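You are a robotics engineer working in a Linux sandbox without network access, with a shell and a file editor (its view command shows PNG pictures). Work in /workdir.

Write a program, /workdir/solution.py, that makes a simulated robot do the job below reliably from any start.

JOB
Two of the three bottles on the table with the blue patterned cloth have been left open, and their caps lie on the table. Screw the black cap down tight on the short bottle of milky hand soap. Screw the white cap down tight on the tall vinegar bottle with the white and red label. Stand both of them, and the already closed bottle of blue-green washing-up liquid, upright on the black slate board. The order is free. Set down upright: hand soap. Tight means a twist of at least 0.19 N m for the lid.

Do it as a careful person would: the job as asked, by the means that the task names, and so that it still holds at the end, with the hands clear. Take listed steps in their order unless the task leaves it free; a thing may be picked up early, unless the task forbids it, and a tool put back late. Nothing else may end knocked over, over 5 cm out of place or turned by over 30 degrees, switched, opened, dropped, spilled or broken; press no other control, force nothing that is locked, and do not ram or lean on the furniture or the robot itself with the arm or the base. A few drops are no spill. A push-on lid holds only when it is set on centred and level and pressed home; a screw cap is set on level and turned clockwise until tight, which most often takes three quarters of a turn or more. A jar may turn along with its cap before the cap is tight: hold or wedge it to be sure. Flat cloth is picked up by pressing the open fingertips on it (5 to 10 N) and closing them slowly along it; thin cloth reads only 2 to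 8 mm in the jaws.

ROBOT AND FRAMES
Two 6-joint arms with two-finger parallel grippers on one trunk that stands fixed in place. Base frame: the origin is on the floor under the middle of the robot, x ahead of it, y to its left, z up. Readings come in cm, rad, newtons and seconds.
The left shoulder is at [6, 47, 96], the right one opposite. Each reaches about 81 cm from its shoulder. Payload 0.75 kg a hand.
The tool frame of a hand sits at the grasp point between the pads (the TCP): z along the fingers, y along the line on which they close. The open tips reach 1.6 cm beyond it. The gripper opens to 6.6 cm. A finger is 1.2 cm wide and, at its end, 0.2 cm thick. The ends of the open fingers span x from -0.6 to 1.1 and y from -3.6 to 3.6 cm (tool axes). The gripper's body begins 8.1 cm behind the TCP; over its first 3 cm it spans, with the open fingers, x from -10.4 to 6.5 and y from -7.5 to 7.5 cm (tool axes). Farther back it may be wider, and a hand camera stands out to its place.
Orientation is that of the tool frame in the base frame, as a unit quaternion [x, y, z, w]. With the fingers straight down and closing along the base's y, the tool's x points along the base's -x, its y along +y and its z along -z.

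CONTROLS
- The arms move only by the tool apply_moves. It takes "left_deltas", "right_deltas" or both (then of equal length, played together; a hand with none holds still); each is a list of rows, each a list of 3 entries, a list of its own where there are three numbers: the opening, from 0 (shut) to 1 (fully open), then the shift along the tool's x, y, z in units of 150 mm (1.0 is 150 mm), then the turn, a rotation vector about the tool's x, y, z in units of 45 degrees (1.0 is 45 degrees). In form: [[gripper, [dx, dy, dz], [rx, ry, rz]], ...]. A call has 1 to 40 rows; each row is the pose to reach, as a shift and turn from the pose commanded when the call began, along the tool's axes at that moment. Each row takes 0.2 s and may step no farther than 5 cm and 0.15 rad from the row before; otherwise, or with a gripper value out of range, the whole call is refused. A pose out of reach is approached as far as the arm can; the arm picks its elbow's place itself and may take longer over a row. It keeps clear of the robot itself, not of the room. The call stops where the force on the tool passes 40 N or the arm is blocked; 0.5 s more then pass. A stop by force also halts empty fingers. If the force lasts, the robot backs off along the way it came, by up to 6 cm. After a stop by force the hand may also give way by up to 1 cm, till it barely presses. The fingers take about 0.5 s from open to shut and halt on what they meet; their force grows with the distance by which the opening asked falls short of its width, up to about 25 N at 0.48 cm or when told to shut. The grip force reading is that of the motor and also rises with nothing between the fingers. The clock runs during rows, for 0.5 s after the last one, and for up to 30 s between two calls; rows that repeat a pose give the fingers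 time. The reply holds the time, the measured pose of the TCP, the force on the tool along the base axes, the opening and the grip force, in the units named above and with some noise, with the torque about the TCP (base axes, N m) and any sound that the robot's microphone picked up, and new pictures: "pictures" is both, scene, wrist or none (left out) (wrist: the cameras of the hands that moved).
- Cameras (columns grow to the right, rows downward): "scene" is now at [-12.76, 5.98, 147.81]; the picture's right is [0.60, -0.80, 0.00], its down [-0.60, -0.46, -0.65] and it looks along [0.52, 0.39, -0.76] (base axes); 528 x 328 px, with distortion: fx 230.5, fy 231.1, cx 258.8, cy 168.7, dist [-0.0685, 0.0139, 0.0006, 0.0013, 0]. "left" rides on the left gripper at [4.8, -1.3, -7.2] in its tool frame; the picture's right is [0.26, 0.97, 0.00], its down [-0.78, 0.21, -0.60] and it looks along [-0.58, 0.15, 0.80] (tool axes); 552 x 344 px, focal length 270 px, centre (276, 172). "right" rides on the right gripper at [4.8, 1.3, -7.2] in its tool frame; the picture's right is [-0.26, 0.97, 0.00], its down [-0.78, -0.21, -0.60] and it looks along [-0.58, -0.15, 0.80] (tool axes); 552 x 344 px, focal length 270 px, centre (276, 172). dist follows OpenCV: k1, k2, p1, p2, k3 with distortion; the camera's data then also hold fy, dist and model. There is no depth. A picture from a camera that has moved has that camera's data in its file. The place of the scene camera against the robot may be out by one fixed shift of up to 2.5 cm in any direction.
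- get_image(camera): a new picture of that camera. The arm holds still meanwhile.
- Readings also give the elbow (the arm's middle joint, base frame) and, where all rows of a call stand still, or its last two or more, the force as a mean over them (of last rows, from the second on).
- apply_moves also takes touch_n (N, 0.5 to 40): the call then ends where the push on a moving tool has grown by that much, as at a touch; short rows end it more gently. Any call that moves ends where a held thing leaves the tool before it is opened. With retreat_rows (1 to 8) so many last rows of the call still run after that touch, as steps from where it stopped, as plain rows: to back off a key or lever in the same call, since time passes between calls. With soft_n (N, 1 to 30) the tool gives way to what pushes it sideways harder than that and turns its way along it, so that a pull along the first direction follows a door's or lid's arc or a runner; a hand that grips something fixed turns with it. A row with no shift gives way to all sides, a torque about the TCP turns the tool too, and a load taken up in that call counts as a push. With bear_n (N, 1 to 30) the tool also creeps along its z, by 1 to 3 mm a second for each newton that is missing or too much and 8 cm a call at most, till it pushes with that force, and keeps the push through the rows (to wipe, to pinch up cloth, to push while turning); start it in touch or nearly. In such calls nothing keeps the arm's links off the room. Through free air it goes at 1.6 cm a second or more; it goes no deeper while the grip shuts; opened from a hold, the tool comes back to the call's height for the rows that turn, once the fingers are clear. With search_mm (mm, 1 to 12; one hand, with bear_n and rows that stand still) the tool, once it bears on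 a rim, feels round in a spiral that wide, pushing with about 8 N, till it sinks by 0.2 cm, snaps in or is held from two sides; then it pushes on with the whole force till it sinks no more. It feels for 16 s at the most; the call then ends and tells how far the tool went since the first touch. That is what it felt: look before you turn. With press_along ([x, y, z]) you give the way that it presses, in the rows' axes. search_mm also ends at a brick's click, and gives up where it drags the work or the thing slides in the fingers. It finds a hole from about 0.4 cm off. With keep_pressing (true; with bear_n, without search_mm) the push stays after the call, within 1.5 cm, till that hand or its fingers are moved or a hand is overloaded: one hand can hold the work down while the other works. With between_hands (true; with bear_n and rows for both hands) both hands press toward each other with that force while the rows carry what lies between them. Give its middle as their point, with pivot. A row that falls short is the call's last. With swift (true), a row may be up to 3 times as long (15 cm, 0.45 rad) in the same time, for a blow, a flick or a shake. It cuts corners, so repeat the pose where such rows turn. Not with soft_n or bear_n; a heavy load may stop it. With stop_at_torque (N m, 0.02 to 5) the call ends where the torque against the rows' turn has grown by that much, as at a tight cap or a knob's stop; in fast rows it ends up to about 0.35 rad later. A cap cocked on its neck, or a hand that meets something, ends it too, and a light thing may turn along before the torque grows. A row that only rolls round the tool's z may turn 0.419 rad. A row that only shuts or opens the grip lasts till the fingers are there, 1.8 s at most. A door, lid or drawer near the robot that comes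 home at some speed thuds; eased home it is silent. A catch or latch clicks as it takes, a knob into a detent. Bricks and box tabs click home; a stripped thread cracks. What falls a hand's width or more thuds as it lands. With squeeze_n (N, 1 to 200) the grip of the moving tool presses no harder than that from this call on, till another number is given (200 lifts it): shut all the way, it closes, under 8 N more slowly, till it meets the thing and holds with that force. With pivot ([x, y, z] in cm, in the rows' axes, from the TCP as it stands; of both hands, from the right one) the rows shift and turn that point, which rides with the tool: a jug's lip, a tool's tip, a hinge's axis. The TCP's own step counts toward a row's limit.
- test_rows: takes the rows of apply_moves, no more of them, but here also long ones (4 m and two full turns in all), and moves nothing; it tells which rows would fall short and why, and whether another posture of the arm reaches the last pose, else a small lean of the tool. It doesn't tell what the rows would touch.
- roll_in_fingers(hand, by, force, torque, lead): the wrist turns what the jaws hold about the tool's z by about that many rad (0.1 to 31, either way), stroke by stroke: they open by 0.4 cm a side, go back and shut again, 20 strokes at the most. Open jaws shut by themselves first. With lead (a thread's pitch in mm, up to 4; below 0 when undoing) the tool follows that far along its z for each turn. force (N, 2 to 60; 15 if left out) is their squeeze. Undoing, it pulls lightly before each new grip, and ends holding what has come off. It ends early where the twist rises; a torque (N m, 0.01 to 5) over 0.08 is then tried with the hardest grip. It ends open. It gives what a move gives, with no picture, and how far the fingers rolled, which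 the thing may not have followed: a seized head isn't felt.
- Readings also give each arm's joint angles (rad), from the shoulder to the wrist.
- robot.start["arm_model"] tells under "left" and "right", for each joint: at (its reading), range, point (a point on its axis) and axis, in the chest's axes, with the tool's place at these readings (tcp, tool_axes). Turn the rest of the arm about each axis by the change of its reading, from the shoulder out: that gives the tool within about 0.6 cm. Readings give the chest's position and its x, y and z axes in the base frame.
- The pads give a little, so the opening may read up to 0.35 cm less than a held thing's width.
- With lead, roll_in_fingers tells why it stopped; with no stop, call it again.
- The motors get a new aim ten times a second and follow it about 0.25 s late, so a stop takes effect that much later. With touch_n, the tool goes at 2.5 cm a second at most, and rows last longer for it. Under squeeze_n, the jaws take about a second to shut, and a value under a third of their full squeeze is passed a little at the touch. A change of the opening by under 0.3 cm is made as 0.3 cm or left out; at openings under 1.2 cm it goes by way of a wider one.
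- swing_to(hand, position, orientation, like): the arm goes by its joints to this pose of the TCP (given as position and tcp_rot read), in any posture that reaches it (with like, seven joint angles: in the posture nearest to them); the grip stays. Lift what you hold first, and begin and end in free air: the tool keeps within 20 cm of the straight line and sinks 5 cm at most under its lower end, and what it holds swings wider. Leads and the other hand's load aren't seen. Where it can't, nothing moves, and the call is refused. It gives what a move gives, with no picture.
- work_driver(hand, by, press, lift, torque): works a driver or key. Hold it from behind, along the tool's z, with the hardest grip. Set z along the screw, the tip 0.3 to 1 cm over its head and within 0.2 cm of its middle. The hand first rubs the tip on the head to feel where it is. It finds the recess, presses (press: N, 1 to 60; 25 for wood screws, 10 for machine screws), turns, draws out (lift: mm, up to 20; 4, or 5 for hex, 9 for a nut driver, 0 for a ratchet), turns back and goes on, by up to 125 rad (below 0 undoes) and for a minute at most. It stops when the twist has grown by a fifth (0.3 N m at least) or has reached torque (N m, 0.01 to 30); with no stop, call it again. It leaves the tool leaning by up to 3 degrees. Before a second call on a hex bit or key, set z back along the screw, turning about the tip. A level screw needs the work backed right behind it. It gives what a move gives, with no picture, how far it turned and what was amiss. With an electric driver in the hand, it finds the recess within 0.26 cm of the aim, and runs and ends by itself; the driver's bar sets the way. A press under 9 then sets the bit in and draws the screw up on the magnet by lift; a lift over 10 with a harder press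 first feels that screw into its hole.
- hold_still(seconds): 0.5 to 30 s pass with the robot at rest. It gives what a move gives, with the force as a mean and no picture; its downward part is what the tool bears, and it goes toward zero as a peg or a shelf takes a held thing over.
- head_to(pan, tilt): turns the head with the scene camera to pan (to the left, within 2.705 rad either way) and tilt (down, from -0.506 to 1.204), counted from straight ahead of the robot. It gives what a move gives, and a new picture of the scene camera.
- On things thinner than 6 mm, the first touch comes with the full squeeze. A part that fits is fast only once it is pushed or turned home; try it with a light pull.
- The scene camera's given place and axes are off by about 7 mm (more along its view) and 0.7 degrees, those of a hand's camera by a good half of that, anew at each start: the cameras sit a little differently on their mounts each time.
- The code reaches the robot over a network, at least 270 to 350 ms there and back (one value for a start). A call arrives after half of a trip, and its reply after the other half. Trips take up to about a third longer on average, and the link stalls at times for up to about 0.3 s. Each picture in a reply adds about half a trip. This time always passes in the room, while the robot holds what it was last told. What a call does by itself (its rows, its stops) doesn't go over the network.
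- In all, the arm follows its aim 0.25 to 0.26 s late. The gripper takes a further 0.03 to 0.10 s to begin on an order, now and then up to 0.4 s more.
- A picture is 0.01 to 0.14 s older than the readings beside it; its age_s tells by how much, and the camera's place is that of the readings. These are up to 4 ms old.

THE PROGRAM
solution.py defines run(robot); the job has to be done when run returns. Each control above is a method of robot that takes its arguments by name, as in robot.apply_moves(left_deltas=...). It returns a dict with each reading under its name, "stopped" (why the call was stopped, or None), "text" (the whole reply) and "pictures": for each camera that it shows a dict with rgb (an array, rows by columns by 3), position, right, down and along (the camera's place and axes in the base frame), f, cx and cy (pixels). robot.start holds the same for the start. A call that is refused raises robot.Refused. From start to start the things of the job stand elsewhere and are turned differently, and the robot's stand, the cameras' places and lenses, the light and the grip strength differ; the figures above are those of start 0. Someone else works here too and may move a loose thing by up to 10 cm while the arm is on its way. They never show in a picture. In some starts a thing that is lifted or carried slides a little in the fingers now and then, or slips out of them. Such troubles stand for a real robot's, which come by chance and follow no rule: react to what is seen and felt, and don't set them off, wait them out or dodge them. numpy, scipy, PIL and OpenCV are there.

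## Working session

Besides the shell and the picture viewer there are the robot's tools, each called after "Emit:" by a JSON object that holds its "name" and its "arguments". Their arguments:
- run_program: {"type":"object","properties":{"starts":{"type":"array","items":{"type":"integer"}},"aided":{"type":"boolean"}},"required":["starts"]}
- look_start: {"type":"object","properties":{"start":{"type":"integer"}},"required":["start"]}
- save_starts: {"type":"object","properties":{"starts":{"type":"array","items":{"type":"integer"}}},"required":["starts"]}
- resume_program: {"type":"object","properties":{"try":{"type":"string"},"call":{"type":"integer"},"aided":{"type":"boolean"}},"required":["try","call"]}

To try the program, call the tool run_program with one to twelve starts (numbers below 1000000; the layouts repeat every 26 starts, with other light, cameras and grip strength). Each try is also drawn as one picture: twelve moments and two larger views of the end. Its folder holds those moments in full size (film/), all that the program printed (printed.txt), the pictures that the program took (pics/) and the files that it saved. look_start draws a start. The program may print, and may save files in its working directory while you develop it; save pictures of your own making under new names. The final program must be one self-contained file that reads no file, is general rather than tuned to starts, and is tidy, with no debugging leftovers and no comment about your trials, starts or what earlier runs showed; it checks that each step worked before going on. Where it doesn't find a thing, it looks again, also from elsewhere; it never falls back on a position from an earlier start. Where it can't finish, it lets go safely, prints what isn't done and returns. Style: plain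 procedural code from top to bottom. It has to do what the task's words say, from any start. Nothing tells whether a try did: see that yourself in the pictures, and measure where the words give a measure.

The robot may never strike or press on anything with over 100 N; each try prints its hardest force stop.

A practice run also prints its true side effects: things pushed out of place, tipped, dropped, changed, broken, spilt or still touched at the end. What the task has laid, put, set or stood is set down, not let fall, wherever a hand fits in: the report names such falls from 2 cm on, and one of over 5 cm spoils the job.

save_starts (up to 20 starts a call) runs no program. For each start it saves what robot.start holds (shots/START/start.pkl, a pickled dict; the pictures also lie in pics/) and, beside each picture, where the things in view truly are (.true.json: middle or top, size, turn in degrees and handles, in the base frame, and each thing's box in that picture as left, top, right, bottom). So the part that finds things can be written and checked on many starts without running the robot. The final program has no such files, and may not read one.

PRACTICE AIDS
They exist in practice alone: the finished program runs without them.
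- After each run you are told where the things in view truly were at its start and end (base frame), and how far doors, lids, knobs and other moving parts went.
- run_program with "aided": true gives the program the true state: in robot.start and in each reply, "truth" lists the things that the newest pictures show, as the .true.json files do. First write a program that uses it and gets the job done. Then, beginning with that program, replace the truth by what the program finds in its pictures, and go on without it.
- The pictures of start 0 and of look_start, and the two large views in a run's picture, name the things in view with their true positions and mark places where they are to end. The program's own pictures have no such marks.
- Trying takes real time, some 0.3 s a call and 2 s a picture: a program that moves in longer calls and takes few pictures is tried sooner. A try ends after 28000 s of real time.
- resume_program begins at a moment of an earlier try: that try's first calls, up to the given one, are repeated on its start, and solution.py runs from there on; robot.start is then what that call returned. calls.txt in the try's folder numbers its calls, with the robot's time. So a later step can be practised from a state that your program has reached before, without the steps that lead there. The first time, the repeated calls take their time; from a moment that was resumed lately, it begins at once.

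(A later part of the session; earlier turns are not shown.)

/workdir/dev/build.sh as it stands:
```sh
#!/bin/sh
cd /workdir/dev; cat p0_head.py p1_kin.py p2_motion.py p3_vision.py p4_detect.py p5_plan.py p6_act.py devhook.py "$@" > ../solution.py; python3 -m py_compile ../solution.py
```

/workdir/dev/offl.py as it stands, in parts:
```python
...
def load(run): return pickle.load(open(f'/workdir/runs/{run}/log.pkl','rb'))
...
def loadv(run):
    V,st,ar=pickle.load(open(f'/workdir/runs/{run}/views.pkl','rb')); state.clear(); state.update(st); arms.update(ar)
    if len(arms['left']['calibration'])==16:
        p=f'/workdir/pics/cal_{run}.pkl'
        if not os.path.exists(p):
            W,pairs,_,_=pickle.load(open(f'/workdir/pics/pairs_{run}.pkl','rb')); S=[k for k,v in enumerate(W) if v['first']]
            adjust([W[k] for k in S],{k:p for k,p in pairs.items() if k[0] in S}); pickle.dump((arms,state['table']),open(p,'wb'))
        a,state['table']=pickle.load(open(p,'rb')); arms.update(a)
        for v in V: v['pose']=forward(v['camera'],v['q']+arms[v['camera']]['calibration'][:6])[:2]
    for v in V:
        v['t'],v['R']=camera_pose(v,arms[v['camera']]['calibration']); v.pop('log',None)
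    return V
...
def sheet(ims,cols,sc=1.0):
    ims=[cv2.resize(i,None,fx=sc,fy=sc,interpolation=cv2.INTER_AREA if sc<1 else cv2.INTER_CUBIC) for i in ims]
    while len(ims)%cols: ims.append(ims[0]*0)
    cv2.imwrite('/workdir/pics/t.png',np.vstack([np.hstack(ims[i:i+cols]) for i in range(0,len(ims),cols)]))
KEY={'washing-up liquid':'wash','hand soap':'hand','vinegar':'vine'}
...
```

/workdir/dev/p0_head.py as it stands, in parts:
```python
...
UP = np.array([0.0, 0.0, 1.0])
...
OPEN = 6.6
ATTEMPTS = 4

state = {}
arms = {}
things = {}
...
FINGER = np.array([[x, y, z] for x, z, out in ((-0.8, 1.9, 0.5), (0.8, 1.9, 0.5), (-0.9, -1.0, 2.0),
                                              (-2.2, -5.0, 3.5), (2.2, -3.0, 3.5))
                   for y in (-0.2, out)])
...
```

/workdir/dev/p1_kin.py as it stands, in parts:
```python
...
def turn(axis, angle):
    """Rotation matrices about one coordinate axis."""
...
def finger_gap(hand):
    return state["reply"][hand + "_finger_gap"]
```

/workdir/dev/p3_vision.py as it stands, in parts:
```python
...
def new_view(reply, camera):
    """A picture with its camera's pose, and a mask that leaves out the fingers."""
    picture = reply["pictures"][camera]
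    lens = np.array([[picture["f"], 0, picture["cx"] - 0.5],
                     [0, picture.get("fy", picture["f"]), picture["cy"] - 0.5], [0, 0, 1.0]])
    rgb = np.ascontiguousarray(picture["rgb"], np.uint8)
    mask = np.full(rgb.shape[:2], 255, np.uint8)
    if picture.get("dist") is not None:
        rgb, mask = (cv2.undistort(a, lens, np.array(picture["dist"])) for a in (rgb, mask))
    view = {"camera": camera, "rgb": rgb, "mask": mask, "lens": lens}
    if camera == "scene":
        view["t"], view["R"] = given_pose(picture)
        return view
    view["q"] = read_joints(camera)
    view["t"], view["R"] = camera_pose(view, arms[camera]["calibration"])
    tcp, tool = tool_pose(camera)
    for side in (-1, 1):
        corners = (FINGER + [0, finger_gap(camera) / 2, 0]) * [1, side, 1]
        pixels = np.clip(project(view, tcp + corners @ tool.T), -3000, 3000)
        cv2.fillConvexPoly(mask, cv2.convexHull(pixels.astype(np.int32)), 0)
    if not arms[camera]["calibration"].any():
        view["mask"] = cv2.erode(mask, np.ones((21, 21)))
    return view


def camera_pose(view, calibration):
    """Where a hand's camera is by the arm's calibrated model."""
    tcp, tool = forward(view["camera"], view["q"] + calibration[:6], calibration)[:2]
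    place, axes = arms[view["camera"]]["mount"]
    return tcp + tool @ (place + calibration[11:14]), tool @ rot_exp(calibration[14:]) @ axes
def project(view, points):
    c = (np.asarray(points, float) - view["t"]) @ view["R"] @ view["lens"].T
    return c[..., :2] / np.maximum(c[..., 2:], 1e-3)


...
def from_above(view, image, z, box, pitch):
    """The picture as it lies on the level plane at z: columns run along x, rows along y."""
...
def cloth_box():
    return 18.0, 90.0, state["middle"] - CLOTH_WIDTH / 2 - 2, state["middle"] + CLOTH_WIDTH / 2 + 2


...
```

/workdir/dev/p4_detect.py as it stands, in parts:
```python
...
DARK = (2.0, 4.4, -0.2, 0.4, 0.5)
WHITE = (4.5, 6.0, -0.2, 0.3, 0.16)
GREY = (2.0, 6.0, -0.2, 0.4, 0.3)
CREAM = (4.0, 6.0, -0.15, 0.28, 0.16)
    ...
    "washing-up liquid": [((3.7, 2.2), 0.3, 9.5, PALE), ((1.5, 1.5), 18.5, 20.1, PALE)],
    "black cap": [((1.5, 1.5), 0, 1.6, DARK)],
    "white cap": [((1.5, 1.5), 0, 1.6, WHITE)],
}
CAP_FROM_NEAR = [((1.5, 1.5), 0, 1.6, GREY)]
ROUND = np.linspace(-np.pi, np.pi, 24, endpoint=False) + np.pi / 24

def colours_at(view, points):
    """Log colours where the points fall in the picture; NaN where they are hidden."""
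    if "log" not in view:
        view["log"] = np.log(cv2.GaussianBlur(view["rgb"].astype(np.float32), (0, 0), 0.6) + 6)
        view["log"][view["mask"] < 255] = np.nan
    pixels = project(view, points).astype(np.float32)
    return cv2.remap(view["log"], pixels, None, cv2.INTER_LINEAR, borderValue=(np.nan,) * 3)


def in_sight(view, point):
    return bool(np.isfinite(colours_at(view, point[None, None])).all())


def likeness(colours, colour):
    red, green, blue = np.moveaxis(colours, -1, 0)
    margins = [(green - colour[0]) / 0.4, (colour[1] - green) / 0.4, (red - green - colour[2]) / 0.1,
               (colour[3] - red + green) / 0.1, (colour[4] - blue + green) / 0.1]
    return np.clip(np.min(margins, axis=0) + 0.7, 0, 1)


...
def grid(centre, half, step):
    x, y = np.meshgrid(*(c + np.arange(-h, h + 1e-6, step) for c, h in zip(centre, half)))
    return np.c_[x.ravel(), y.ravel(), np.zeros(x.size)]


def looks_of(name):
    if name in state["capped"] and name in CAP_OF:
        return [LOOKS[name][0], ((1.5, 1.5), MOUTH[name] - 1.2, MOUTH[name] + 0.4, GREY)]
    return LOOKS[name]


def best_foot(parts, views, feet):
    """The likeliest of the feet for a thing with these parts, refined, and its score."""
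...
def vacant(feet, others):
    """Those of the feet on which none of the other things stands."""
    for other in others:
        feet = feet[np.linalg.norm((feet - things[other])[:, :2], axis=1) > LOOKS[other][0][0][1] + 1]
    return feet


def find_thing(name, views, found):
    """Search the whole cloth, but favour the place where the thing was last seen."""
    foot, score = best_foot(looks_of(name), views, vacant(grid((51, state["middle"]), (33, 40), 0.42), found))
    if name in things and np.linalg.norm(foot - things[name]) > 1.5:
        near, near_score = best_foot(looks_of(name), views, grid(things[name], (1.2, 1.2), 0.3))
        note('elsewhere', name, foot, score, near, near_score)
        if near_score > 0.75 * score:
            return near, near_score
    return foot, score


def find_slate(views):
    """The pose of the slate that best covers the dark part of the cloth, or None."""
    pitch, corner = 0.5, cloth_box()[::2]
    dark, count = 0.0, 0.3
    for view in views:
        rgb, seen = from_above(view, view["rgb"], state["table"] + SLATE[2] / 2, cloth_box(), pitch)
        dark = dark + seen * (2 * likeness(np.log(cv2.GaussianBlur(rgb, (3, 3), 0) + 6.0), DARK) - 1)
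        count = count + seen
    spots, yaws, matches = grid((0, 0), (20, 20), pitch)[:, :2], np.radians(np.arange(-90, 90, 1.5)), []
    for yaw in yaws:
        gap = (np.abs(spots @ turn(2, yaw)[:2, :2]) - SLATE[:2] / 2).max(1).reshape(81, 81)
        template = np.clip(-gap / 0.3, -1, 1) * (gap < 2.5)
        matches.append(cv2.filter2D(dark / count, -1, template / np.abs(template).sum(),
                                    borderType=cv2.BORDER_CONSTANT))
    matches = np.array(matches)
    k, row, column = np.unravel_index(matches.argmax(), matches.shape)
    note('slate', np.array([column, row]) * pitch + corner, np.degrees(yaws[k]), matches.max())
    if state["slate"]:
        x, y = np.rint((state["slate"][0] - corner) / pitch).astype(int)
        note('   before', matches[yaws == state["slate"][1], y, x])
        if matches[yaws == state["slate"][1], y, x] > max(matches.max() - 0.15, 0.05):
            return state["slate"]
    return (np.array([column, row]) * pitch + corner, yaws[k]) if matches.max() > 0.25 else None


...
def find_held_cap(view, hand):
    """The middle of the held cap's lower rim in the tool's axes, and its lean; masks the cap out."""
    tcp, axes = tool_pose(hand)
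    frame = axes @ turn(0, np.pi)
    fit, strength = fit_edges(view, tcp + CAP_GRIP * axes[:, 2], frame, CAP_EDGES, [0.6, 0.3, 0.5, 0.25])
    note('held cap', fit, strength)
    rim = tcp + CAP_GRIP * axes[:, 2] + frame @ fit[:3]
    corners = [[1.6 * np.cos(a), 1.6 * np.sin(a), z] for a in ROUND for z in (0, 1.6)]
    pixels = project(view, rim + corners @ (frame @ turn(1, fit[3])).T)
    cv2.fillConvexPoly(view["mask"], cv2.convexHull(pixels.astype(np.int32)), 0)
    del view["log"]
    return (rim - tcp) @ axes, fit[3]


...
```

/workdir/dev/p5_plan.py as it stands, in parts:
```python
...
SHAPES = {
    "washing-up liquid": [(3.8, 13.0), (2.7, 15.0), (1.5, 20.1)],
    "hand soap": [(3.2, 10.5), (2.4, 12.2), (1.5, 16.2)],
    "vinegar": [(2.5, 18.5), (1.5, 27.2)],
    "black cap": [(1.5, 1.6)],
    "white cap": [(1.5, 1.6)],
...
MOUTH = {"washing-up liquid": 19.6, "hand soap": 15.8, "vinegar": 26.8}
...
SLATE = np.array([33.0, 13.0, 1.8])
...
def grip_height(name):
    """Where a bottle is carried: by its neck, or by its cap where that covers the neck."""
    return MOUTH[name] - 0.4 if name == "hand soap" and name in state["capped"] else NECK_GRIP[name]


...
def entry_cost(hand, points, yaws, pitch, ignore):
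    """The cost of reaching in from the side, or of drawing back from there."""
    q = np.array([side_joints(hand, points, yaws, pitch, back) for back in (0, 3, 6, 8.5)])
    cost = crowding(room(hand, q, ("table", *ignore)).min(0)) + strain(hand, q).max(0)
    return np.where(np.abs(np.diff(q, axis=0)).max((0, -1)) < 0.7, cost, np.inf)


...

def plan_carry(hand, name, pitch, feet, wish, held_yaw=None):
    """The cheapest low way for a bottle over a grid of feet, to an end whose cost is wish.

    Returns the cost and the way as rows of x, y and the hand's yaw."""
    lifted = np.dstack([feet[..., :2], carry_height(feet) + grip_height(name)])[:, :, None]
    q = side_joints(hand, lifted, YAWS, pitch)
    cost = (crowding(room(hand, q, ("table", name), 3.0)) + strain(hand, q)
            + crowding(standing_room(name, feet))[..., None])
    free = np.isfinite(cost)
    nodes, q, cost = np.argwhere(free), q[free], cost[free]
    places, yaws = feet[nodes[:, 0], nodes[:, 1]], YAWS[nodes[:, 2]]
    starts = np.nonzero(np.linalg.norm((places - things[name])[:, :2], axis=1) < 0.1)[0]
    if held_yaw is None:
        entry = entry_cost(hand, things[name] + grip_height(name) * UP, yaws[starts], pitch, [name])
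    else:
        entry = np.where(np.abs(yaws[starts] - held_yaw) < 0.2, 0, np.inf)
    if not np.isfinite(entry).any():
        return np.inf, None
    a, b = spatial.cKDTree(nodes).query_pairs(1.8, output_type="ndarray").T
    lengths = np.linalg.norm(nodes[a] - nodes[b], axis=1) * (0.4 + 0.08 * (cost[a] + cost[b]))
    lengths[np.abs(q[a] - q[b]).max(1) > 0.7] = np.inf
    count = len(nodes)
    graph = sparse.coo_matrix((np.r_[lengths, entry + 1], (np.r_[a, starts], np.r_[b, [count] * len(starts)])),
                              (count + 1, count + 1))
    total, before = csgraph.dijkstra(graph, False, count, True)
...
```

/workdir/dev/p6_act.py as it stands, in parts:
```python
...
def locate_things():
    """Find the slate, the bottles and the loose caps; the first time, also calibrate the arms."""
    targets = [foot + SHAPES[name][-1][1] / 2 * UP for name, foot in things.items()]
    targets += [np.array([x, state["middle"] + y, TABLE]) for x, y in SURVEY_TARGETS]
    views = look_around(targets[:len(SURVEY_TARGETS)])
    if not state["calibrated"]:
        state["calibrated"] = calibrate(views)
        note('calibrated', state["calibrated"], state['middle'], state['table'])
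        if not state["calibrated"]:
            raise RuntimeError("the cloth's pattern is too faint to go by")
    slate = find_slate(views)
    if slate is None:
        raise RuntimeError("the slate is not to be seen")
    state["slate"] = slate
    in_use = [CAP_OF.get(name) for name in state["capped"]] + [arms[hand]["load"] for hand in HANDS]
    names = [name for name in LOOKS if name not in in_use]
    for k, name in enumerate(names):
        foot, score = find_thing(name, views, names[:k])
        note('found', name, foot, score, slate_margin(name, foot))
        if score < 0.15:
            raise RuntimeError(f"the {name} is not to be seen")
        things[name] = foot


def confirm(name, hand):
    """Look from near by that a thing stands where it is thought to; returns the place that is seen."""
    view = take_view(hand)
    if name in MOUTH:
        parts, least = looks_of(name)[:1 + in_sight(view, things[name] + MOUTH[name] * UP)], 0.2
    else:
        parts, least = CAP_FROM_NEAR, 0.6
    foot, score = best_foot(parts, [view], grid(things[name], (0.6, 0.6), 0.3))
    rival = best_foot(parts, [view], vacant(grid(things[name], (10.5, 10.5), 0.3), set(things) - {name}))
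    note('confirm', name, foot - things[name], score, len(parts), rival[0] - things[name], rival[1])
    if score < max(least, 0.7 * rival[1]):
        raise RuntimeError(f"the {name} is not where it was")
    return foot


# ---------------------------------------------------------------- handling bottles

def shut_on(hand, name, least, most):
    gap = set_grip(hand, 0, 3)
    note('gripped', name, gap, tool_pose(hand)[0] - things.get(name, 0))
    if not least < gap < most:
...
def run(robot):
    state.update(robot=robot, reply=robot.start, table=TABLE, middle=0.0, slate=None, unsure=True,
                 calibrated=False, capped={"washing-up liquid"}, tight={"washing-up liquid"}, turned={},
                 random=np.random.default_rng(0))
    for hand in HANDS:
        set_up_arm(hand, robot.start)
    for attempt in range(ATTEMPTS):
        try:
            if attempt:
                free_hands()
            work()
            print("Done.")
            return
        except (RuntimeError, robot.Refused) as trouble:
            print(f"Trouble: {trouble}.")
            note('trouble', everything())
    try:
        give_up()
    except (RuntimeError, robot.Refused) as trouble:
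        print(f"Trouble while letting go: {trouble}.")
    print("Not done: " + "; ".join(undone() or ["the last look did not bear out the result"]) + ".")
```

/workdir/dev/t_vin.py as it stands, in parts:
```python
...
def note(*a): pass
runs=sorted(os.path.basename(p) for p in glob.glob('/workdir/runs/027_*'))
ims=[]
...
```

View /workdir/pics/t.png

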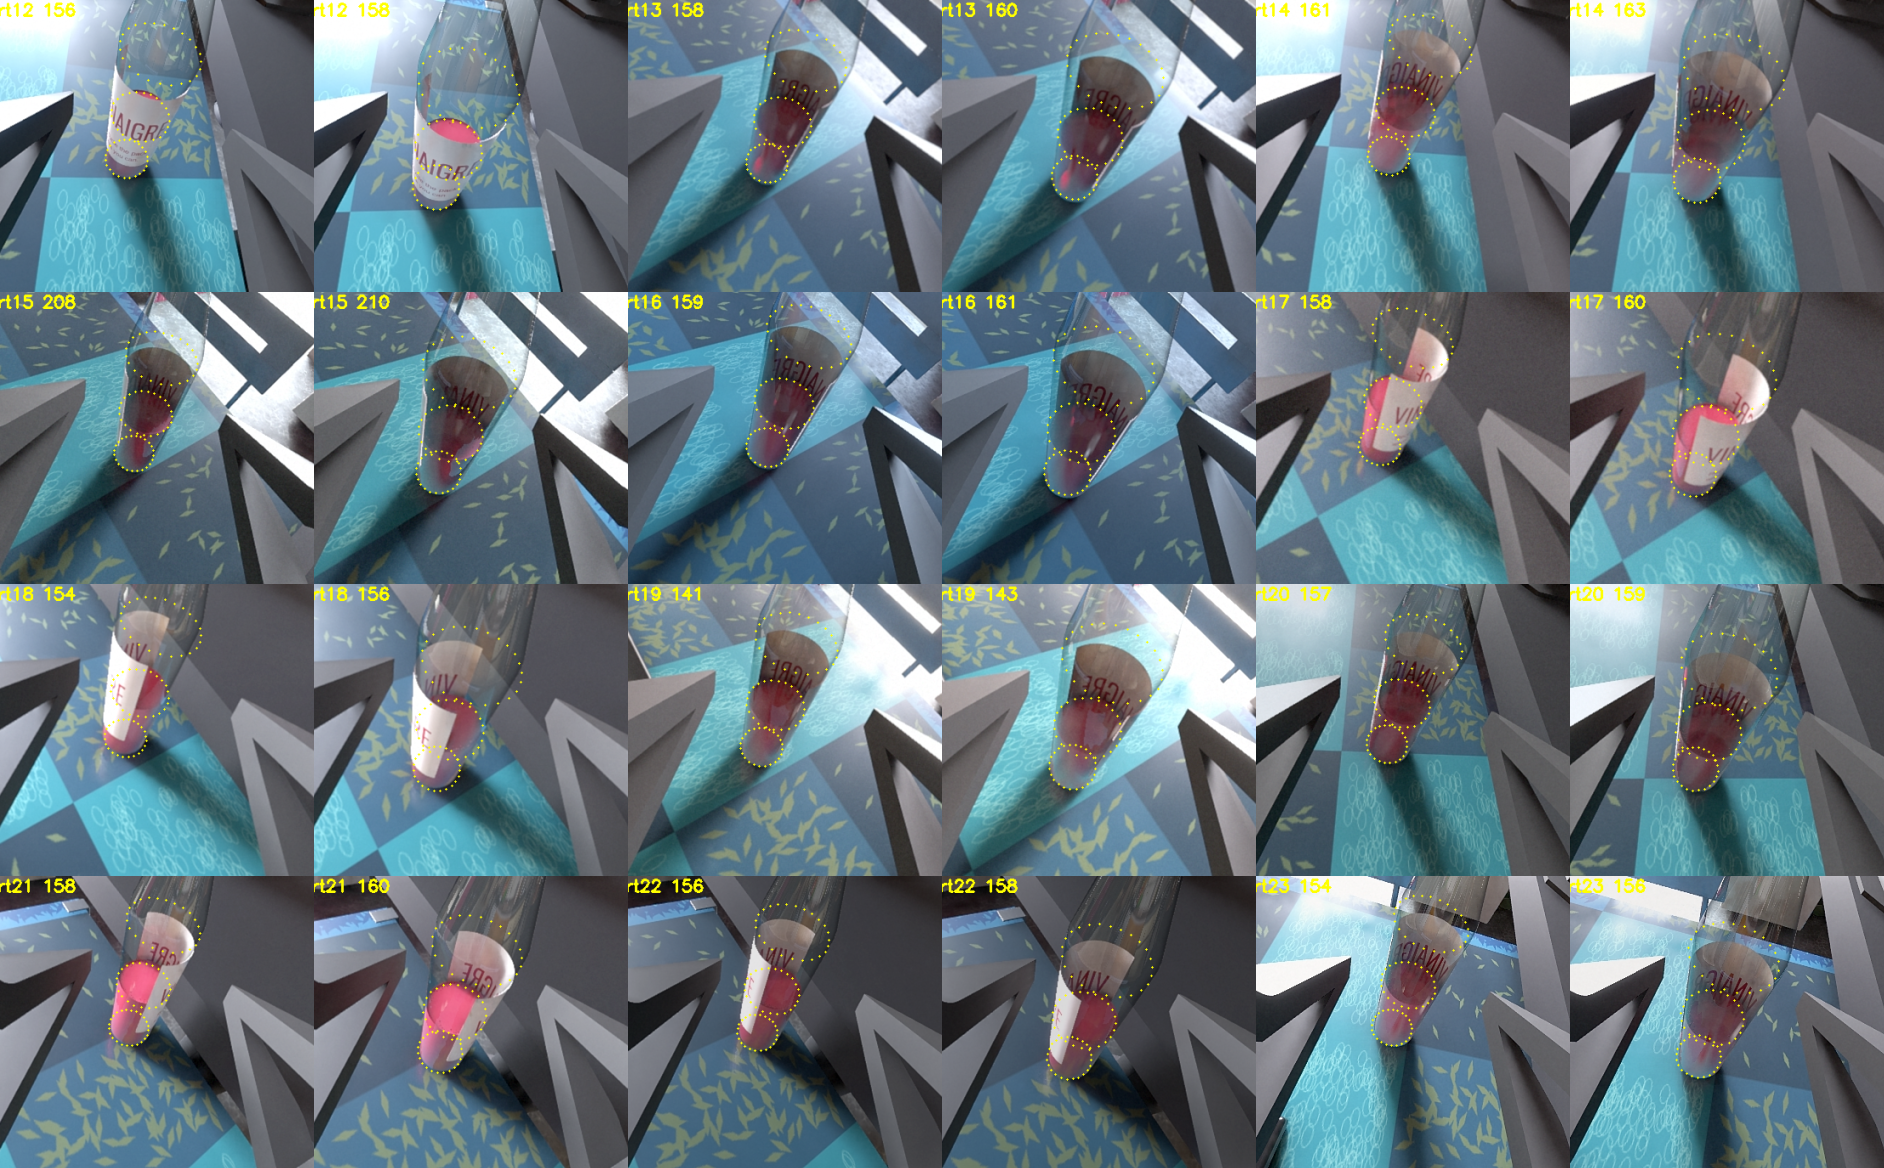

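```bash
cd /workdir; ls shots runs/027_start15 | head -70; ls shots/0 shots/0/pics; cat dev/t_moved.py; python3 -c "
import json,glob
for p in glob.glob('/workdir/shots/12/pics/*scene.true.json'): print(json.load(open(p)))"
```

```text
runs/027_start15:
calls.txt
ckpt_105.pkl
ckpt_125.pkl
ckpt_142.pkl
ckpt_178.pkl
ckpt_195.pkl
ckpt_212.pkl
ckpt_235.pkl
ckpt_254.pkl
ckpt_32.pkl
ckpt_50.pkl
ckpt_65.pkl
ckpt_82.pkl
film
film.png
log.pkl
pics
printed.txt
solution.py
views.pkl

shots:
0
1
10
11
12
13
14
15
16
17
18
19
2
20
21
22
23
24
25
26
27
28
29
3
30
31
32
33
34
35
36
37
38
39
4
5
6
7
8
9
shots/0:
pics
start.pkl

shots/0/pics:
000_left.json
000_left.png
000_left.true.json
000_right.json
000_right.png
000_right.true.json
000_scene.json
000_scene.png
000_scene.true.json
from offl import *
for run in sys.argv[1:]:
    L=load(run); first={}; lids=[]
    print(run)
    for n,(c,r,a) in enumerate(L[:52]):
        for t in r.get('truth') or []:
            if t['name']=='lid':
                if not any(np.linalg.norm(np.array(t['centre'])-l[1])<1 for l in lids): lids.append((n,np.array(t['centre'])))
            else:
                if t['name'] not in first or np.linalg.norm(np.array(t['centre'])-first[t['name']][-1][1])>1: first.setdefault(t['name'],[]).append((n,np.array(t['centre'])))
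    print('   ',{k[:5]:[(n,c.tolist()) for n,c in v][:3] for k,v in first.items()},[(n,c.tolist()) for n,c in lids][:5])
    S={(tuple(t['centre']),t['yaw']) for c,r,a in L for t in r.get('truth') or [] if t['name'].startswith('slate')}; print('    slate',S)
{'time_s': 0.0, 'things': [{'name': 'washing-up liquid bottle', 'centre': [42.0, -7.9, 84.8], 'size': [7.6, 4.5, 19.8], 'yaw': -129.0, 'tilt': 0, 'foot_top_z': [74.9, 94.7], 'box': [237, 124, 258, 166]}, {'name': 'slate board', 'centre': [64.0, -10.0, 75.8], 'size': [33.0, 13.0, 1.8], 'yaw': 0.0, 'tilt': 0, 'foot_top_z': [74.9, 76.7], 'box': [226, 90, 269, 150]}, {'name': 'hand soap bottle', 'centre': [42.0, 4.0, 82.8], 'size': [6.4, 6.4, 15.8], 'yaw': 0.0, 'tilt': 0, 'foot_top_z': [74.9, 90.7], 'box': [202, 132, 225, 171]}, {'name': 'vinegar cleaner bottle', 'centre': [31.6, -18.1, 88.3], 'size': [5.0, 5.0, 26.8], 'yaw': 143.0, 'tilt': 0, 'foot_top_z': [74.9, 101.7], 'box': [275, 120, 297, 187]}, {'name': 'lid', 'centre': [42.0, -7.9, 94.2], 'size': [3.0, 3.0, 1.6], 'yaw': -129.0, 'tilt': 0, 'foot_top_z': [93.4, 95.0], 'box': [242, 116, 252, 126]}, {'name': 'lid', 'centre': [32.0, 7.0, 75.7], 'size': [3.0, 3.0, 1.6], 'yaw': 0.0, 'tilt': 0, 'foot_top_z': [74.9, 76.5], 'box': [203, 184, 213, 194]}, {'name': 'lid', 'centre': [32.0, -27.0, 75.7], 'size': [3.0, 3.0, 1.6], 'yaw': 0.0, 'tilt': 0, 'foot_top_z': [74.9, 76.5], 'box': [303, 170, 313, 180]}]}
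```

```bash
cd /workdir/dev; cat > t_start.py <<'EOF'
from offl import *
for run in sorted(os.path.basename(p) for p in glob.glob('/workdir/runs/'+sys.argv[1])):
    s=run.split('start')[1]; p=f'/workdir/shots/{s}/pics/000_scene.true.json'
    if not os.path.exists(p): continue
    T=json.load(open(p))['things']; V=loadv(run); v=[v for v in V if v['things']][0]; out=run
    for k,f in v['things'].items():
        c=[np.array(t['centre']) for t in T if t['name'].startswith(KEY.get(k,'lid'))]
        out+='  %s %s'%(k[:2],min((f[:2]-x[:2] for x in c),key=np.linalg.norm) if c else '-')
    c=[t for t in T if t['name'].startswith('slate')]
    if c: out+='  slate %s %.1f/%.1f'%(v['slate'][0]-c[0]['centre'][:2],np.degrees(v['slate'][1]),c[0]['yaw'])
    print(out)
EOF
python3 t_start.py '02[567]_*'
```

```text
025_start0  wa [-0.15 -0.24]  ha [-0.31 -0.01]  vi [-0.21 -0.01]  bl [-0.38 -0.13]  wh [  1.11 -15.36]  slate [-0.9  0.3] 10.0/-170.0
025_start1  wa [ 0.17 -0.52]  ha [ 0.23 -0.48]  vi [-0.11 -0.38]  bl [ 0.1  -0.44]  wh [-0.23 -0.37]  slate [-0.5 -0.5] -0.5/0.0
025_start2  wa [ 0.12 -0.27]  ha [ 0.22 -0.27]  vi [ 0.13 -0.4 ]  bl [ 0.19 -0.27]  wh [-10.77 -13.3 ]  slate [-0.5 -0.5] -0.5/0.0
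025_start4  wa [-0.63 -0.07]  ha [-0.57 -0.09]  vi [-0.72 -0.17]  bl [-0.6  -0.09]  wh [-0.77 -0.01]  slate [-1.5  0.2] -0.5/-178.0
026_start10  wa [ 0.35 -0.32]  ha [ 0.43 -0.26]  vi [ 0.33 -0.28]  bl [ 0.17 -0.28]  wh [  0.32 -18.61]  slate [-0.7 -0.2] -2.0/179.0
026_start11  wa [-0.27  0.38]  ha [-0.39  0.53]  vi [-0.24  0.34]  bl [-0.43  0.41]  wh [-0.17  0.29]  slate [-1.  1.] -0.5/0.0
026_start3  wa [0.27 0.54]  ha [0.19 0.63]  vi [0.42 0.59]  bl [0.11 0.35]  wh [0.53 0.48]  slate [-0.7  0.8] 7.0/7.0
026_start5  wa [-0.47  0.23]  ha [-0.54  0.29]  vi [-0.49  0.3 ]  bl [-0.69  0.  ]  wh [-0.51  0.18]  slate [-1.3  0.7] -0.5/-179.0
026_start6  wa [-0.02  0.52]  ha [-0.21  0.56]  vi [-0.02  0.61]  bl [-0.26  0.41]  wh [-0.03  0.55]  slate [-0.9  0.9] -0.5/1.0
026_start7  wa [-0.01  0.2 ]  ha [-0.11  0.39]  vi [0.12 0.16]  bl [-0.34  0.21]  wh [0.12 0.31]  slate [-1.2  0.9] -8.0/171.0
026_start8  wa [-0.06  0.1 ]  ha [-0.14  0.18]  vi [-0.16  0.15]  bl [-0.22  0.24]  wh [-12.31 -17.03]  slate [-0.8  0.4] 5.5/-174.0
026_start9  wa [-0.56  0.28]  ha [-0.58  0.28]  vi [-0.5   0.24]  bl [-0.53  0.05]  wh [-0.46  0.25]  slate [-1.   0.5] -0.5/0.0
027_start12  ha [-0.05  0.19]  vi [0.06 0.15]  wa [0.06 0.19]  bl [-0.25 -0.02]  wh [0.11 0.03]  slate [0.5 0.5] 0.0/0.0
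027_start13  ha [0.32 0.3 ]  vi [0.63 0.16]  wa [0.61 0.16]  bl [ 0.08 -0.11]  wh [0.62 0.21]  slate [0.5 1. ] 0.0/0.0
027_start14  ha [ 0.58 -0.18]  vi [ 0.29 -0.22]  wa [ 0.43 -0.23]  bl [-9.06 18.67]  wh [ 0.22 -0.07]  slate [ 0.  -0.3] 3.0/4.0
027_start15  ha [-0.28  0.1 ]  vi [-0.13  0.03]  wa [-0.24  0.1 ]  bl [-0.46 -0.1 ]  wh [48.61 21.18]  slate [0.2 0.4] 0.0/1.0
027_start16  ha [ 0.5  -0.18]  vi [ 0.41 -0.18]  wa [ 0.44 -0.14]  bl [ 0.49 -0.3 ]  wh [ 0.31 -0.09]  slate [0.5 0. ] 0.0/0.0
027_start17  ha [-0.12  0.17]  vi [-0.06  0.14]  wa [-0.12  0.13]  bl [-0.12 -0.01]  wh [-0.05  0.17]  slate [0.  0.5] 0.0/0.0
027_start18  ha [-0.67  0.23]  vi [-0.44  0.1 ]  wa [-0.59  0.03]  bl [-0.87 -0.1 ]  wh [-0.44  0.05]  slate [-0.5  1. ] -4.5/-5.0
027_start19  ha [-0.07 -0.32]  vi [-0.29 -0.35]  wa [-0.16 -0.21]  bl [-0.13 -0.4 ]  wh [-0.27 -0.22]  slate [0. 0.] 0.0/0.0
027_start20  ha [-0.44  0.4 ]  vi [-0.4   0.29]  wa [-0.38  0.39]  bl [-2.32 26.5 ]  wh [-0.44  0.35]  slate [0.1 0.6] 0.0/2.0
027_start21  ha [-0.05  0.46]  vi [0.2  0.32]  wa [0.07 0.28]  bl [-0.39  0.22]  wh [  2.23 -15.36]  slate [0.5 1.1] 4.5/-176.0
027_start22  ha [ 0.3  -0.13]  vi [ 0.1  -0.22]  wa [ 0.2  -0.09]  bl [ 0.11 -0.09]  wh [ -0.18 -20.73]  slate [0.5 0. ] 0.0/0.0
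027_start23  ha [ 0.4  -0.04]  vi [ 0.27 -0.29]  wa [ 0.35 -0.11]  bl [ 0.5  -0.07]  wh [0.24 0.  ]  slate [0.6 0.3] -6.0/175.0
```

```bash
cd /workdir/dev; cat > t_slate.py <<'EOF'
from offl import *
def note(*a): pass
def slate2(views,mode):
    pitch, corner = 0.5, cloth_box()[::2]
    D=[]
    for view in views:
        if 'mask' in mode:
            view={**view,'mask':view['mask'].copy()}
            for name in set(things)&set(MOUTH):
                pts=[things[name]+[r*np.cos(a),r*np.sin(a),z] for a in ROUND for r,t in SHAPES[name] for z in (0,t)]
                cv2.fillConvexPoly(view['mask'],cv2.convexHull(np.clip(project(view,pts),-3000,3000).astype(np.int32)),0)
        rgb, seen = from_above(view, view["rgb"], state["table"] + SLATE[2] / 2, cloth_box(), pitch)
        D.append((seen,likeness(np.log(cv2.GaussianBlur(rgb, (3, 3), 0) + 6.0), DARK)))
    seen,like=np.array(D).swapaxes(0,1)
    if 'lean' in mode:
        share=(seen*like).sum(0)/np.maximum(seen.sum(0),1)
        img=(np.clip(share/float(mode.split('lean')[1]),0,1)*2-1)*seen.sum(0)/(seen.sum(0)+0.3)
    else: img=(seen*(2*like-1)).sum(0)/(seen.sum(0)+0.3)
    spots, yaws, matches = grid((0, 0), (20, 20), pitch)[:, :2], np.radians(np.arange(-90, 90, 1.5)), []
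    for yaw in yaws:
        gap = (np.abs(spots @ turn(2, yaw)[:2, :2]) - SLATE[:2] / 2).max(1).reshape(81, 81)
        template = np.clip(-gap / 0.3, -1, 1) * (gap < 2.5)
        matches.append(cv2.filter2D(img, -1, template / np.abs(template).sum(), borderType=cv2.BORDER_CONSTANT))
    matches = np.array(matches)
    k, row, column = np.unravel_index(matches.argmax(), matches.shape)
    return np.array([column, row]) * pitch + corner, np.degrees(yaws[k]), matches.max(), img
ims=[]
for run in sorted(os.path.basename(p) for p in glob.glob('/workdir/runs/027_*')):
    V=loadv(run); s=run.split('start')[1]; T=json.load(open(f'/workdir/shots/{s}/pics/000_scene.true.json'))['things']
    c=[t for t in T if t['name'].startswith('slate')][0]; n=[i for i,v in enumerate(V) if v['things']][0]
    b=[t for t in T if t['name'].startswith('hand')][0]; g=V[n]['things']['hand soap'][:2]-b['centre'][:2]
    S=[v for v in V if 'survey' in v['by']]
    for lab,G in (('first',V[:n]),('last ',[v for v in S if v['call']>S[-1]['call']-36])):
        things.clear(); things.update(G[0]['things']); out=run+' '+lab
        for mode in ('plain','mask','lean0.6','masklean0.7'):
            p,y,sc,img=slate2(G,mode); out+=' | %s %4.1f %.2f'%(p-c['centre'][:2]-g,(y-c['yaw']+90)%180-90,sc)
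            if lab!='first' and mode!='masklean0.7': ims.append(cv2.cvtColor(np.uint8(127+127*img),cv2.COLOR_GRAY2BGR))
        print(out)
sheet(ims,9,1.3)
EOF
python3 t_slate.py
```

```text
027_start12 first | [0.05 0.81]  0.0 0.71 | [0.05 0.81]  0.0 0.71 | [0.05 0.31]  0.0 0.82 | [0.05 0.31]  0.0 0.83
027_start12 last  | [0.05 0.81] -1.5 0.23 | [0.05 0.81]  0.0 0.55 | [0.05 0.81]  0.0 0.44 | [0.05 0.31]  0.0 0.61
027_start13 first | [0.18 0.7 ]  0.0 0.85 | [0.18 0.7 ]  0.0 0.85 | [0.18 0.7 ]  0.0 0.87 | [0.18 0.7 ]  0.0 0.88
027_start13 last  | [0.18 0.7 ]  1.5 0.26 | [0.18 0.7 ]  0.0 0.61 | [0.18 0.7 ]  0.0 0.49 | [0.18 0.7 ]  0.0 0.65
027_start14 first | [-0.58 -0.12] -1.0 0.66 | [-0.58 -0.12] -1.0 0.66 | [-0.08 -0.12] -4.0 0.73 | [-0.08 -0.12] -4.0 0.74
027_start14 last  | [-0.08  0.38]  0.5 0.22 | [-0.08 -0.12] -1.0 0.52 | [-0.08 -0.12] -1.0 0.39 | [-0.08 -0.12] -1.0 0.55
027_start15 first | [0.48 0.3 ] -1.0 0.86 | [0.48 0.3 ] -1.0 0.86 | [0.48 0.3 ] -1.0 0.86 | [0.48 0.3 ] -1.0 0.87
027_start15 last  | [-0.02  0.8 ]  0.5 0.27 | [-0.02  0.3 ] -1.0 0.60 | [-0.02  0.3 ] -1.0 0.50 | [-0.02  0.3 ] -1.0 0.64
027_start16 first | [0.   0.18]  0.0 0.86 | [0.   0.18]  0.0 0.86 | [0.   0.18]  0.0 0.89 | [0.   0.18]  0.0 0.89
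027_start16 last  | [0.   0.18] -1.5 0.36 | [0.   0.18] -1.5 0.62 | [0.   0.18] -1.5 0.55 | [0.   0.18]  0.0 0.71
027_start17 first | [0.12 0.33]  0.0 0.79 | [0.12 0.33]  0.0 0.79 | [0.12 0.33]  0.0 0.78 | [0.12 0.33]  0.0 0.79
027_start17 last  | [-12.38   9.83] -82.5 0.21 | [0.12 0.83]  0.0 0.56 | [0.12 0.33]  0.0 0.47 | [0.12 0.33]  0.0 0.62
027_start18 first | [0.17 0.77]  0.5 0.73 | [0.17 0.77]  0.5 0.73 | [0.17 0.77]  0.5 0.82 | [0.17 0.77]  0.5 0.83
027_start18 last  | [-12.83  10.77] -79.0 0.20 | [-0.33  0.77]  0.5 0.53 | [-12.83  10.77] -79.0 0.40 | [0.17 0.77]  0.5 0.63
027_start19 first | [0.07 0.32]  0.0 0.82 | [0.07 0.32]  0.0 0.82 | [0.07 0.32]  0.0 0.83 | [0.07 0.32]  0.0 0.84
027_start19 last  | [-13.43  10.32] -88.5 0.27 | [0.07 0.82]  0.0 0.50 | [-13.43  10.32] -90.0 0.43 | [0.07 0.82]  0.0 0.58
027_start20 first | [0.54 0.2 ] -2.0 0.78 | [0.54 0.2 ] -2.0 0.78 | [0.54 0.2 ] -2.0 0.74 | [0.54 0.2 ] -2.0 0.75
027_start20 last  | [-12.46   4.7 ] -5.0 0.25 | [0.54 0.2 ] -2.0 0.50 | [-12.46   5.2 ] -2.0 0.45 | [0.54 0.2 ] -2.0 0.50
027_start21 first | [0.55 0.64]  0.5 0.85 | [0.55 0.64]  0.5 0.85 | [0.55 0.64]  0.5 0.84 | [0.55 0.64]  0.5 0.84
027_start21 last  | [0.05 0.64]  0.5 0.29 | [0.05 0.64]  0.5 0.60 | [0.05 0.64]  0.5 0.50 | [0.05 0.64]  0.5 0.65
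027_start22 first | [0.2  0.13]  0.0 0.77 | [0.2  0.13]  0.0 0.77 | [0.2  0.13]  0.0 0.77 | [0.2  0.13]  0.0 0.78
027_start22 last  | [-0.3   0.13] -1.5 0.30 | [0.2  0.13]  0.0 0.63 | [-0.3   0.13]  0.0 0.54 | [ 0.2  -0.37]  0.0 0.65
027_start23 first | [0.2  0.34] -1.0 0.76 | [0.2  0.34] -1.0 0.76 | [0.2  0.34]  0.5 0.82 | [0.2  0.34]  0.5 0.82
027_start23 last  | [-12.8   10.84] -79.0 0.21 | [-0.3   0.34] -1.0 0.55 | [-0.3   0.34]  0.5 0.41 | [0.2  0.34] -1.0 0.60
```

```bash
cd /workdir/dev; cp -r /workdir/dev /workdir/pics/dev_027_backup; python3 - <<'EOF'
import re
def sub(path,old,new):
    s=open(path).read(); assert s.count(old)==1,(path,old,s.count(old)); open(path,'w').write(s.replace(old,new))
sub('p0_head.py','ATTEMPTS = 4','ATTEMPTS = 6')
# masks
sub('p3_vision.py','''        corners = (FINGER + [0, finger_gap(camera) / 2, 0]) * [1, side, 1]
        pixels = np.clip(project(view, tcp + corners @ tool.T), -3000, 3000)
        cv2.fillConvexPoly(mask, cv2.convexHull(pixels.astype(np.int32)), 0)
    if not arms[camera]["calibration"].any():
        view["mask"] = cv2.erode(mask, np.ones((21, 21)))
    return view
''','''        corners = (FINGER + [0, finger_gap(camera) / 2, 0]) * [1, side, 1]
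        view = masked(view, tcp + corners @ tool.T)
    if not arms[camera]["calibration"].any():
        view["mask"] = cv2.erode(view["mask"], np.ones((21, 21)))
    return view


def masked(view, points):
    """The view without what lies within the outline of these points."""
    pixels = np.clip(project(view, points), -3000, 3000).astype(np.int32)
    return {**view, "mask": cv2.fillConvexPoly(view["mask"].copy(), cv2.convexHull(pixels), 0), "log": None}
''')
sub('p3_vision.py','"mask": mask, "lens": lens}','"mask": mask, "lens": lens, "log": None}')
sub('p4_detect.py','if "log" not in view:','if view["log"] is None:')
sub('offl.py',"v.pop('log',None)","v['log']=None")
sub('p4_detect.py','''WHITE = (4.5, 6.0, -0.2, 0.3, 0.16)
''','')
sub('p4_detect.py','''    "black cap": [((1.5, 1.5), 0, 1.6, DARK)],
    "white cap": [((1.5, 1.5), 0, 1.6, WHITE)],
}
CAP_FROM_NEAR = [((1.5, 1.5), 0, 1.6, GREY)]
''','''    "black cap": [((1.5, 1.5), 0, 1.6, GREY)],
    "white cap": [((1.5, 1.5), 0, 1.6, GREY)],
}
''')
sub('p4_detect.py','''    foot, score = best_foot(looks_of(name), views, vacant(grid((51, state["middle"]), (33, 40), 0.42), found))
''','''    foot, score = best_foot(looks_of(name), views, vacant(grid((50, state["middle"]), (31, 36), 0.42), found))
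''')
sub('p4_detect.py','''def find_slate(views):
    """The pose of the slate that best covers the dark part of the cloth, or None."""
    pitch, corner = 0.5, cloth_box()[::2]
    dark, count = 0.0, 0.3
    for view in views:
''','''def brightness(foot, views):
    """The middle one of the log brightnesses that the top of a cap has in the views."""
    return np.nanmedian([colours_at(view, foot[None, None] + 1.6 * UP)[..., 1] for view in views])


def hull(cylinders):
    """Points that enclose upright cylinders, given by radius and top."""
    return np.array([[radius * np.cos(a), radius * np.sin(a), z]
                     for radius, top in cylinders for z in (0, top) for a in ROUND])


def find_slate(views):
    """The pose of the slate that best covers the dark part of the cloth, or None."""
    pitch, corner = 0.5, cloth_box()[::2]
    dark, count = 0.0, 0.3
    for view in views:
        for name, foot in things.items():
            view = masked(view, foot + hull(SHAPES[name]))
''')
sub('p4_detect.py','''    """The middle of the held cap's lower rim in the tool's axes, and its lean; masks the cap out."""''',
'''    """The middle of the held cap's lower rim in the tool's axes, its lean, and the view without it."""''')
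sub('p4_detect.py','''    corners = [[1.6 * np.cos(a), 1.6 * np.sin(a), z] for a in ROUND for z in (0, 1.6)]
    pixels = project(view, rim + corners @ (frame @ turn(1, fit[3])).T)
    cv2.fillConvexPoly(view["mask"], cv2.convexHull(pixels.astype(np.int32)), 0)
    del view["log"]
    return (rim - tcp) @ axes, fit[3]
''','''    return (rim - tcp) @ axes, fit[3], masked(view, rim + hull([(1.6, 1.6)]) @ (frame @ turn(1, fit[3])).T)
''')
sub('p6_act.py','''    view = take_view(hand)
    rim, lean = find_held_cap(view, hand)
''','''    rim, lean, view = find_held_cap(take_view(hand), hand)
''')
sub('p6_act.py','''        if score < 0.15:
            raise RuntimeError(f"the {name} is not to be seen")
        things[name] = foot
''','''        if score < (0.15 if name in MOUTH else 0.25):
            raise RuntimeError(f"the {name} is not to be seen")
        things[name] = foot
    if "black cap" in names and "white cap" in names:
        things["black cap"], things["white cap"] = sorted(
            (things["black cap"], things["white cap"]), key=lambda foot: brightness(foot, views))
        note('caps', [(k, things[k], brightness(things[k], views)) for k in ("black cap", "white cap")])
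''')
s=open('p6_act.py').read()
a=s.index('def confirm('); b=s.index('# ---------------------------------------------------------------- handling bottles')
s=s[:a]+'''def confirm(name, hand):
    """Look from near by that a thing stands where it is thought to; returns the place that is seen."""
    view, place, parts, slack = take_view(hand), things[name], looks_of(name), 0.6
    if parts[1:] and not in_sight(view, place + MOUTH[name] * UP):
        # Without its top, a bottle's distance from the camera is hard to tell.
        parts, slack = parts[:1], 2.7
    bearing = turn(2, np.arctan2(*(place - view["t"])[1::-1]))
    foot, score = best_foot(parts, [view], place * [1, 1, 0] + grid((0, 0), (slack, 0.6), 0.3) @ bearing.T)
    rival = best_foot(parts, [view], vacant(grid(place, (10.5, 10.5), 0.3), set(things) - {name}))
    note('confirm', name, foot - place, score, len(parts), rival[0] - place, rival[1])
    if score > max(0.2 if name in MOUTH else 0.6, 0.7 * rival[1]):
        return foot
    # A doubt is settled when a survey has since found the thing in the same place.
    if name in state["doubted"] and np.linalg.norm(place - state["doubted"][name]) < 0.8:
        return place
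    state["doubted"][name] = place
    raise RuntimeError(f"the {name} is not where it was")


'''+s[b:]
s=s.replace('''turned={},
                 random''','''turned={},
                 doubted={}, random''')
open('p6_act.py','w').write(s)
sub('p5_plan.py','def plan_carry(hand, name, pitch, feet, wish, held_yaw=None):','def plan_carry(hand, name, pitch, feet, wish):')
sub('p5_plan.py','''    if held_yaw is None:
        entry = entry_cost(hand, things[name] + grip_height(name) * UP, yaws[starts], pitch, [name])
    else:
        entry = np.where(np.abs(yaws[starts] - held_yaw) < 0.2, 0, np.inf)
''','''    entry = entry_cost(hand, things[name] + grip_height(name) * UP, yaws[starts], pitch, [name])
''')
EOF
grep -n "CAP_FROM_NEAR\|WHITE" p*.py | grep -v probe
cat > t_conf.py <<'EOF'
from offl import *
import io,contextlib
N=[]
def note(*a): N.append(a)
runs=sorted(os.path.basename(p) for p in glob.glob('/workdir/runs/'+sys.argv[1]))
R=[]
for run in runs[int(sys.argv[2])::2]:
    V=loadv(run)
    txt=open(f'/workdir/runs/{run}/printed.txt').read()
    import re
    for v in V:
        if not v['by'].endswith('/confirm'): continue
        name=re.search(r'\[%d \d+s\] confirm ([a-z -]+?) \['%v['call'],txt).group(1)
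        things.clear(); things.update(v['things']); state.update(capped=v['capped'],slate=v['slate'],doubted={})
        take_view=lambda h:v
        try: confirm(name,v['camera']); ok=True
        except RuntimeError: ok=False
        a=N[-1]; R.append((a[3]/a[6],a[3],run,v['call'],name,a[4],a[2],a[5],ok))
for r in sorted(R,key=lambda r:r[0])[:5]+sorted(R,key=lambda r:r[1])[:5]: print('%.2f %.2f'%r[:2],*r[2:])
print(len(R))
EOF
(python3 t_conf.py '027_*' 0 > /tmp/c0.txt 2>&1 & python3 t_conf.py '027_*' 1 > /tmp/c1.txt 2>&1; wait); cat /tmp/c0.txt /tmp/c1.txt
```

```text
Traceback (most recent call last):
  File "/workdir/dev/t_conf.py", line 16, in <module>
    try: confirm(name,v['camera']); ok=True
         ~~~~~~~^^^^^^^^^^^^^^^^^^
  File "parts", line 1127, in confirm
  File "parts", line 1015, in take_view
  File "parts", line 178, in stand
  File "parts", line 167, in apply_rows
  File "parts", line 157, in call
KeyError: 'robot'
Traceback (most recent call last):
  File "/workdir/dev/t_conf.py", line 16, in <module>
    try: confirm(name,v['camera']); ok=True
         ~~~~~~~^^^^^^^^^^^^^^^^^^
  File "parts", line 1127, in confirm
  File "parts", line 1015, in take_view
  File "parts", line 178, in stand
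  File "parts", line 167, in apply_rows
  File "parts", line 157, in call
KeyError: 'robot'
```

```bash
cd /workdir/dev; sed -i 's/^from offl import \*/exec(open("\/workdir\/dev\/offl.py").read())/' t_conf.py
(python3 t_conf.py '027_*' 0 > /tmp/c0.txt 2>&1 & python3 t_conf.py '027_*' 1 > /tmp/c1.txt 2>&1; wait); cat /tmp/c0.txt /tmp/c1.txt
```

```text
0.81 0.51 027_start14 54 washing-up liquid 2 [-0.04  0.4  -0.  ] [-0.67  0.26  0.  ] True
0.84 0.35 027_start18 37 washing-up liquid 2 [ 1.04 -0.53  0.  ] [ 0.79 -0.86  0.  ] True
0.87 0.44 027_start14 148 vinegar 2 [ 0.8  -0.25  0.  ] [ 0.83 -0.25  0.  ] True
0.92 0.41 027_start20 59 hand soap 1 [-0.12  0.15  0.  ] [-0.1   0.15  0.  ] True
0.93 0.45 027_start14 37 washing-up liquid 2 [-0.1  0.1  0. ] [-0.08  0.12  0.  ] True
1.00 0.32 027_start16 37 washing-up liquid 2 [ 0.47 -0.14  0.  ] [ 0.46 -0.14  0.  ] True
0.99 0.34 027_start14 39 washing-up liquid 2 [-0.15  0.04  0.  ] [-0.14  0.04  0.  ] True
1.00 0.35 027_start16 86 hand soap 1 [-0.08  0.18  0.  ] [-0.07  0.22  0.  ] True
1.00 0.35 027_start16 52 washing-up liquid 2 [ 0.61 -0.49  0.  ] [ 0.61 -0.47  0.  ] True
0.84 0.35 027_start18 37 washing-up liquid 2 [ 1.04 -0.53  0.  ] [ 0.79 -0.86  0.  ] True
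132
0.78 0.39 027_start19 40 washing-up liquid 2 [0.09 0.13 0.  ] [ 0.31 -1.31  0.  ] True
0.93 0.57 027_start19 245 vinegar 2 [-0.26 -0.25  0.  ] [-0.27 -0.26  0.  ] True
0.94 0.48 027_start19 54 washing-up liquid 2 [0.36 0.36 0.  ] [0.36 0.38 0.  ] True
0.94 0.47 027_start19 38 washing-up liquid 2 [ 0.02  0.08 -0.  ] [ 0.42 -1.44 -0.  ] True
0.95 0.63 027_start19 231 vinegar 2 [-0.39 -0.04  0.  ] [-0.39 -0.04  0.  ] True
0.78 0.39 027_start19 40 washing-up liquid 2 [0.09 0.13 0.  ] [ 0.31 -1.31  0.  ] True
0.98 0.40 027_start13 39 washing-up liquid 2 [-0.09  0.11  0.  ] [-0.07  0.1   0.  ] True
0.94 0.47 027_start19 38 washing-up liquid 2 [ 0.02  0.08 -0.  ] [ 0.42 -1.44 -0.  ] True
0.94 0.48 027_start19 54 washing-up liquid 2 [0.36 0.36 0.  ] [0.36 0.38 0.  ] True
0.99 0.49 027_start17 53 washing-up liquid 2 [ 0.48  0.22 -0.  ] [ 0.3   0.33 -0.  ] True
129
```

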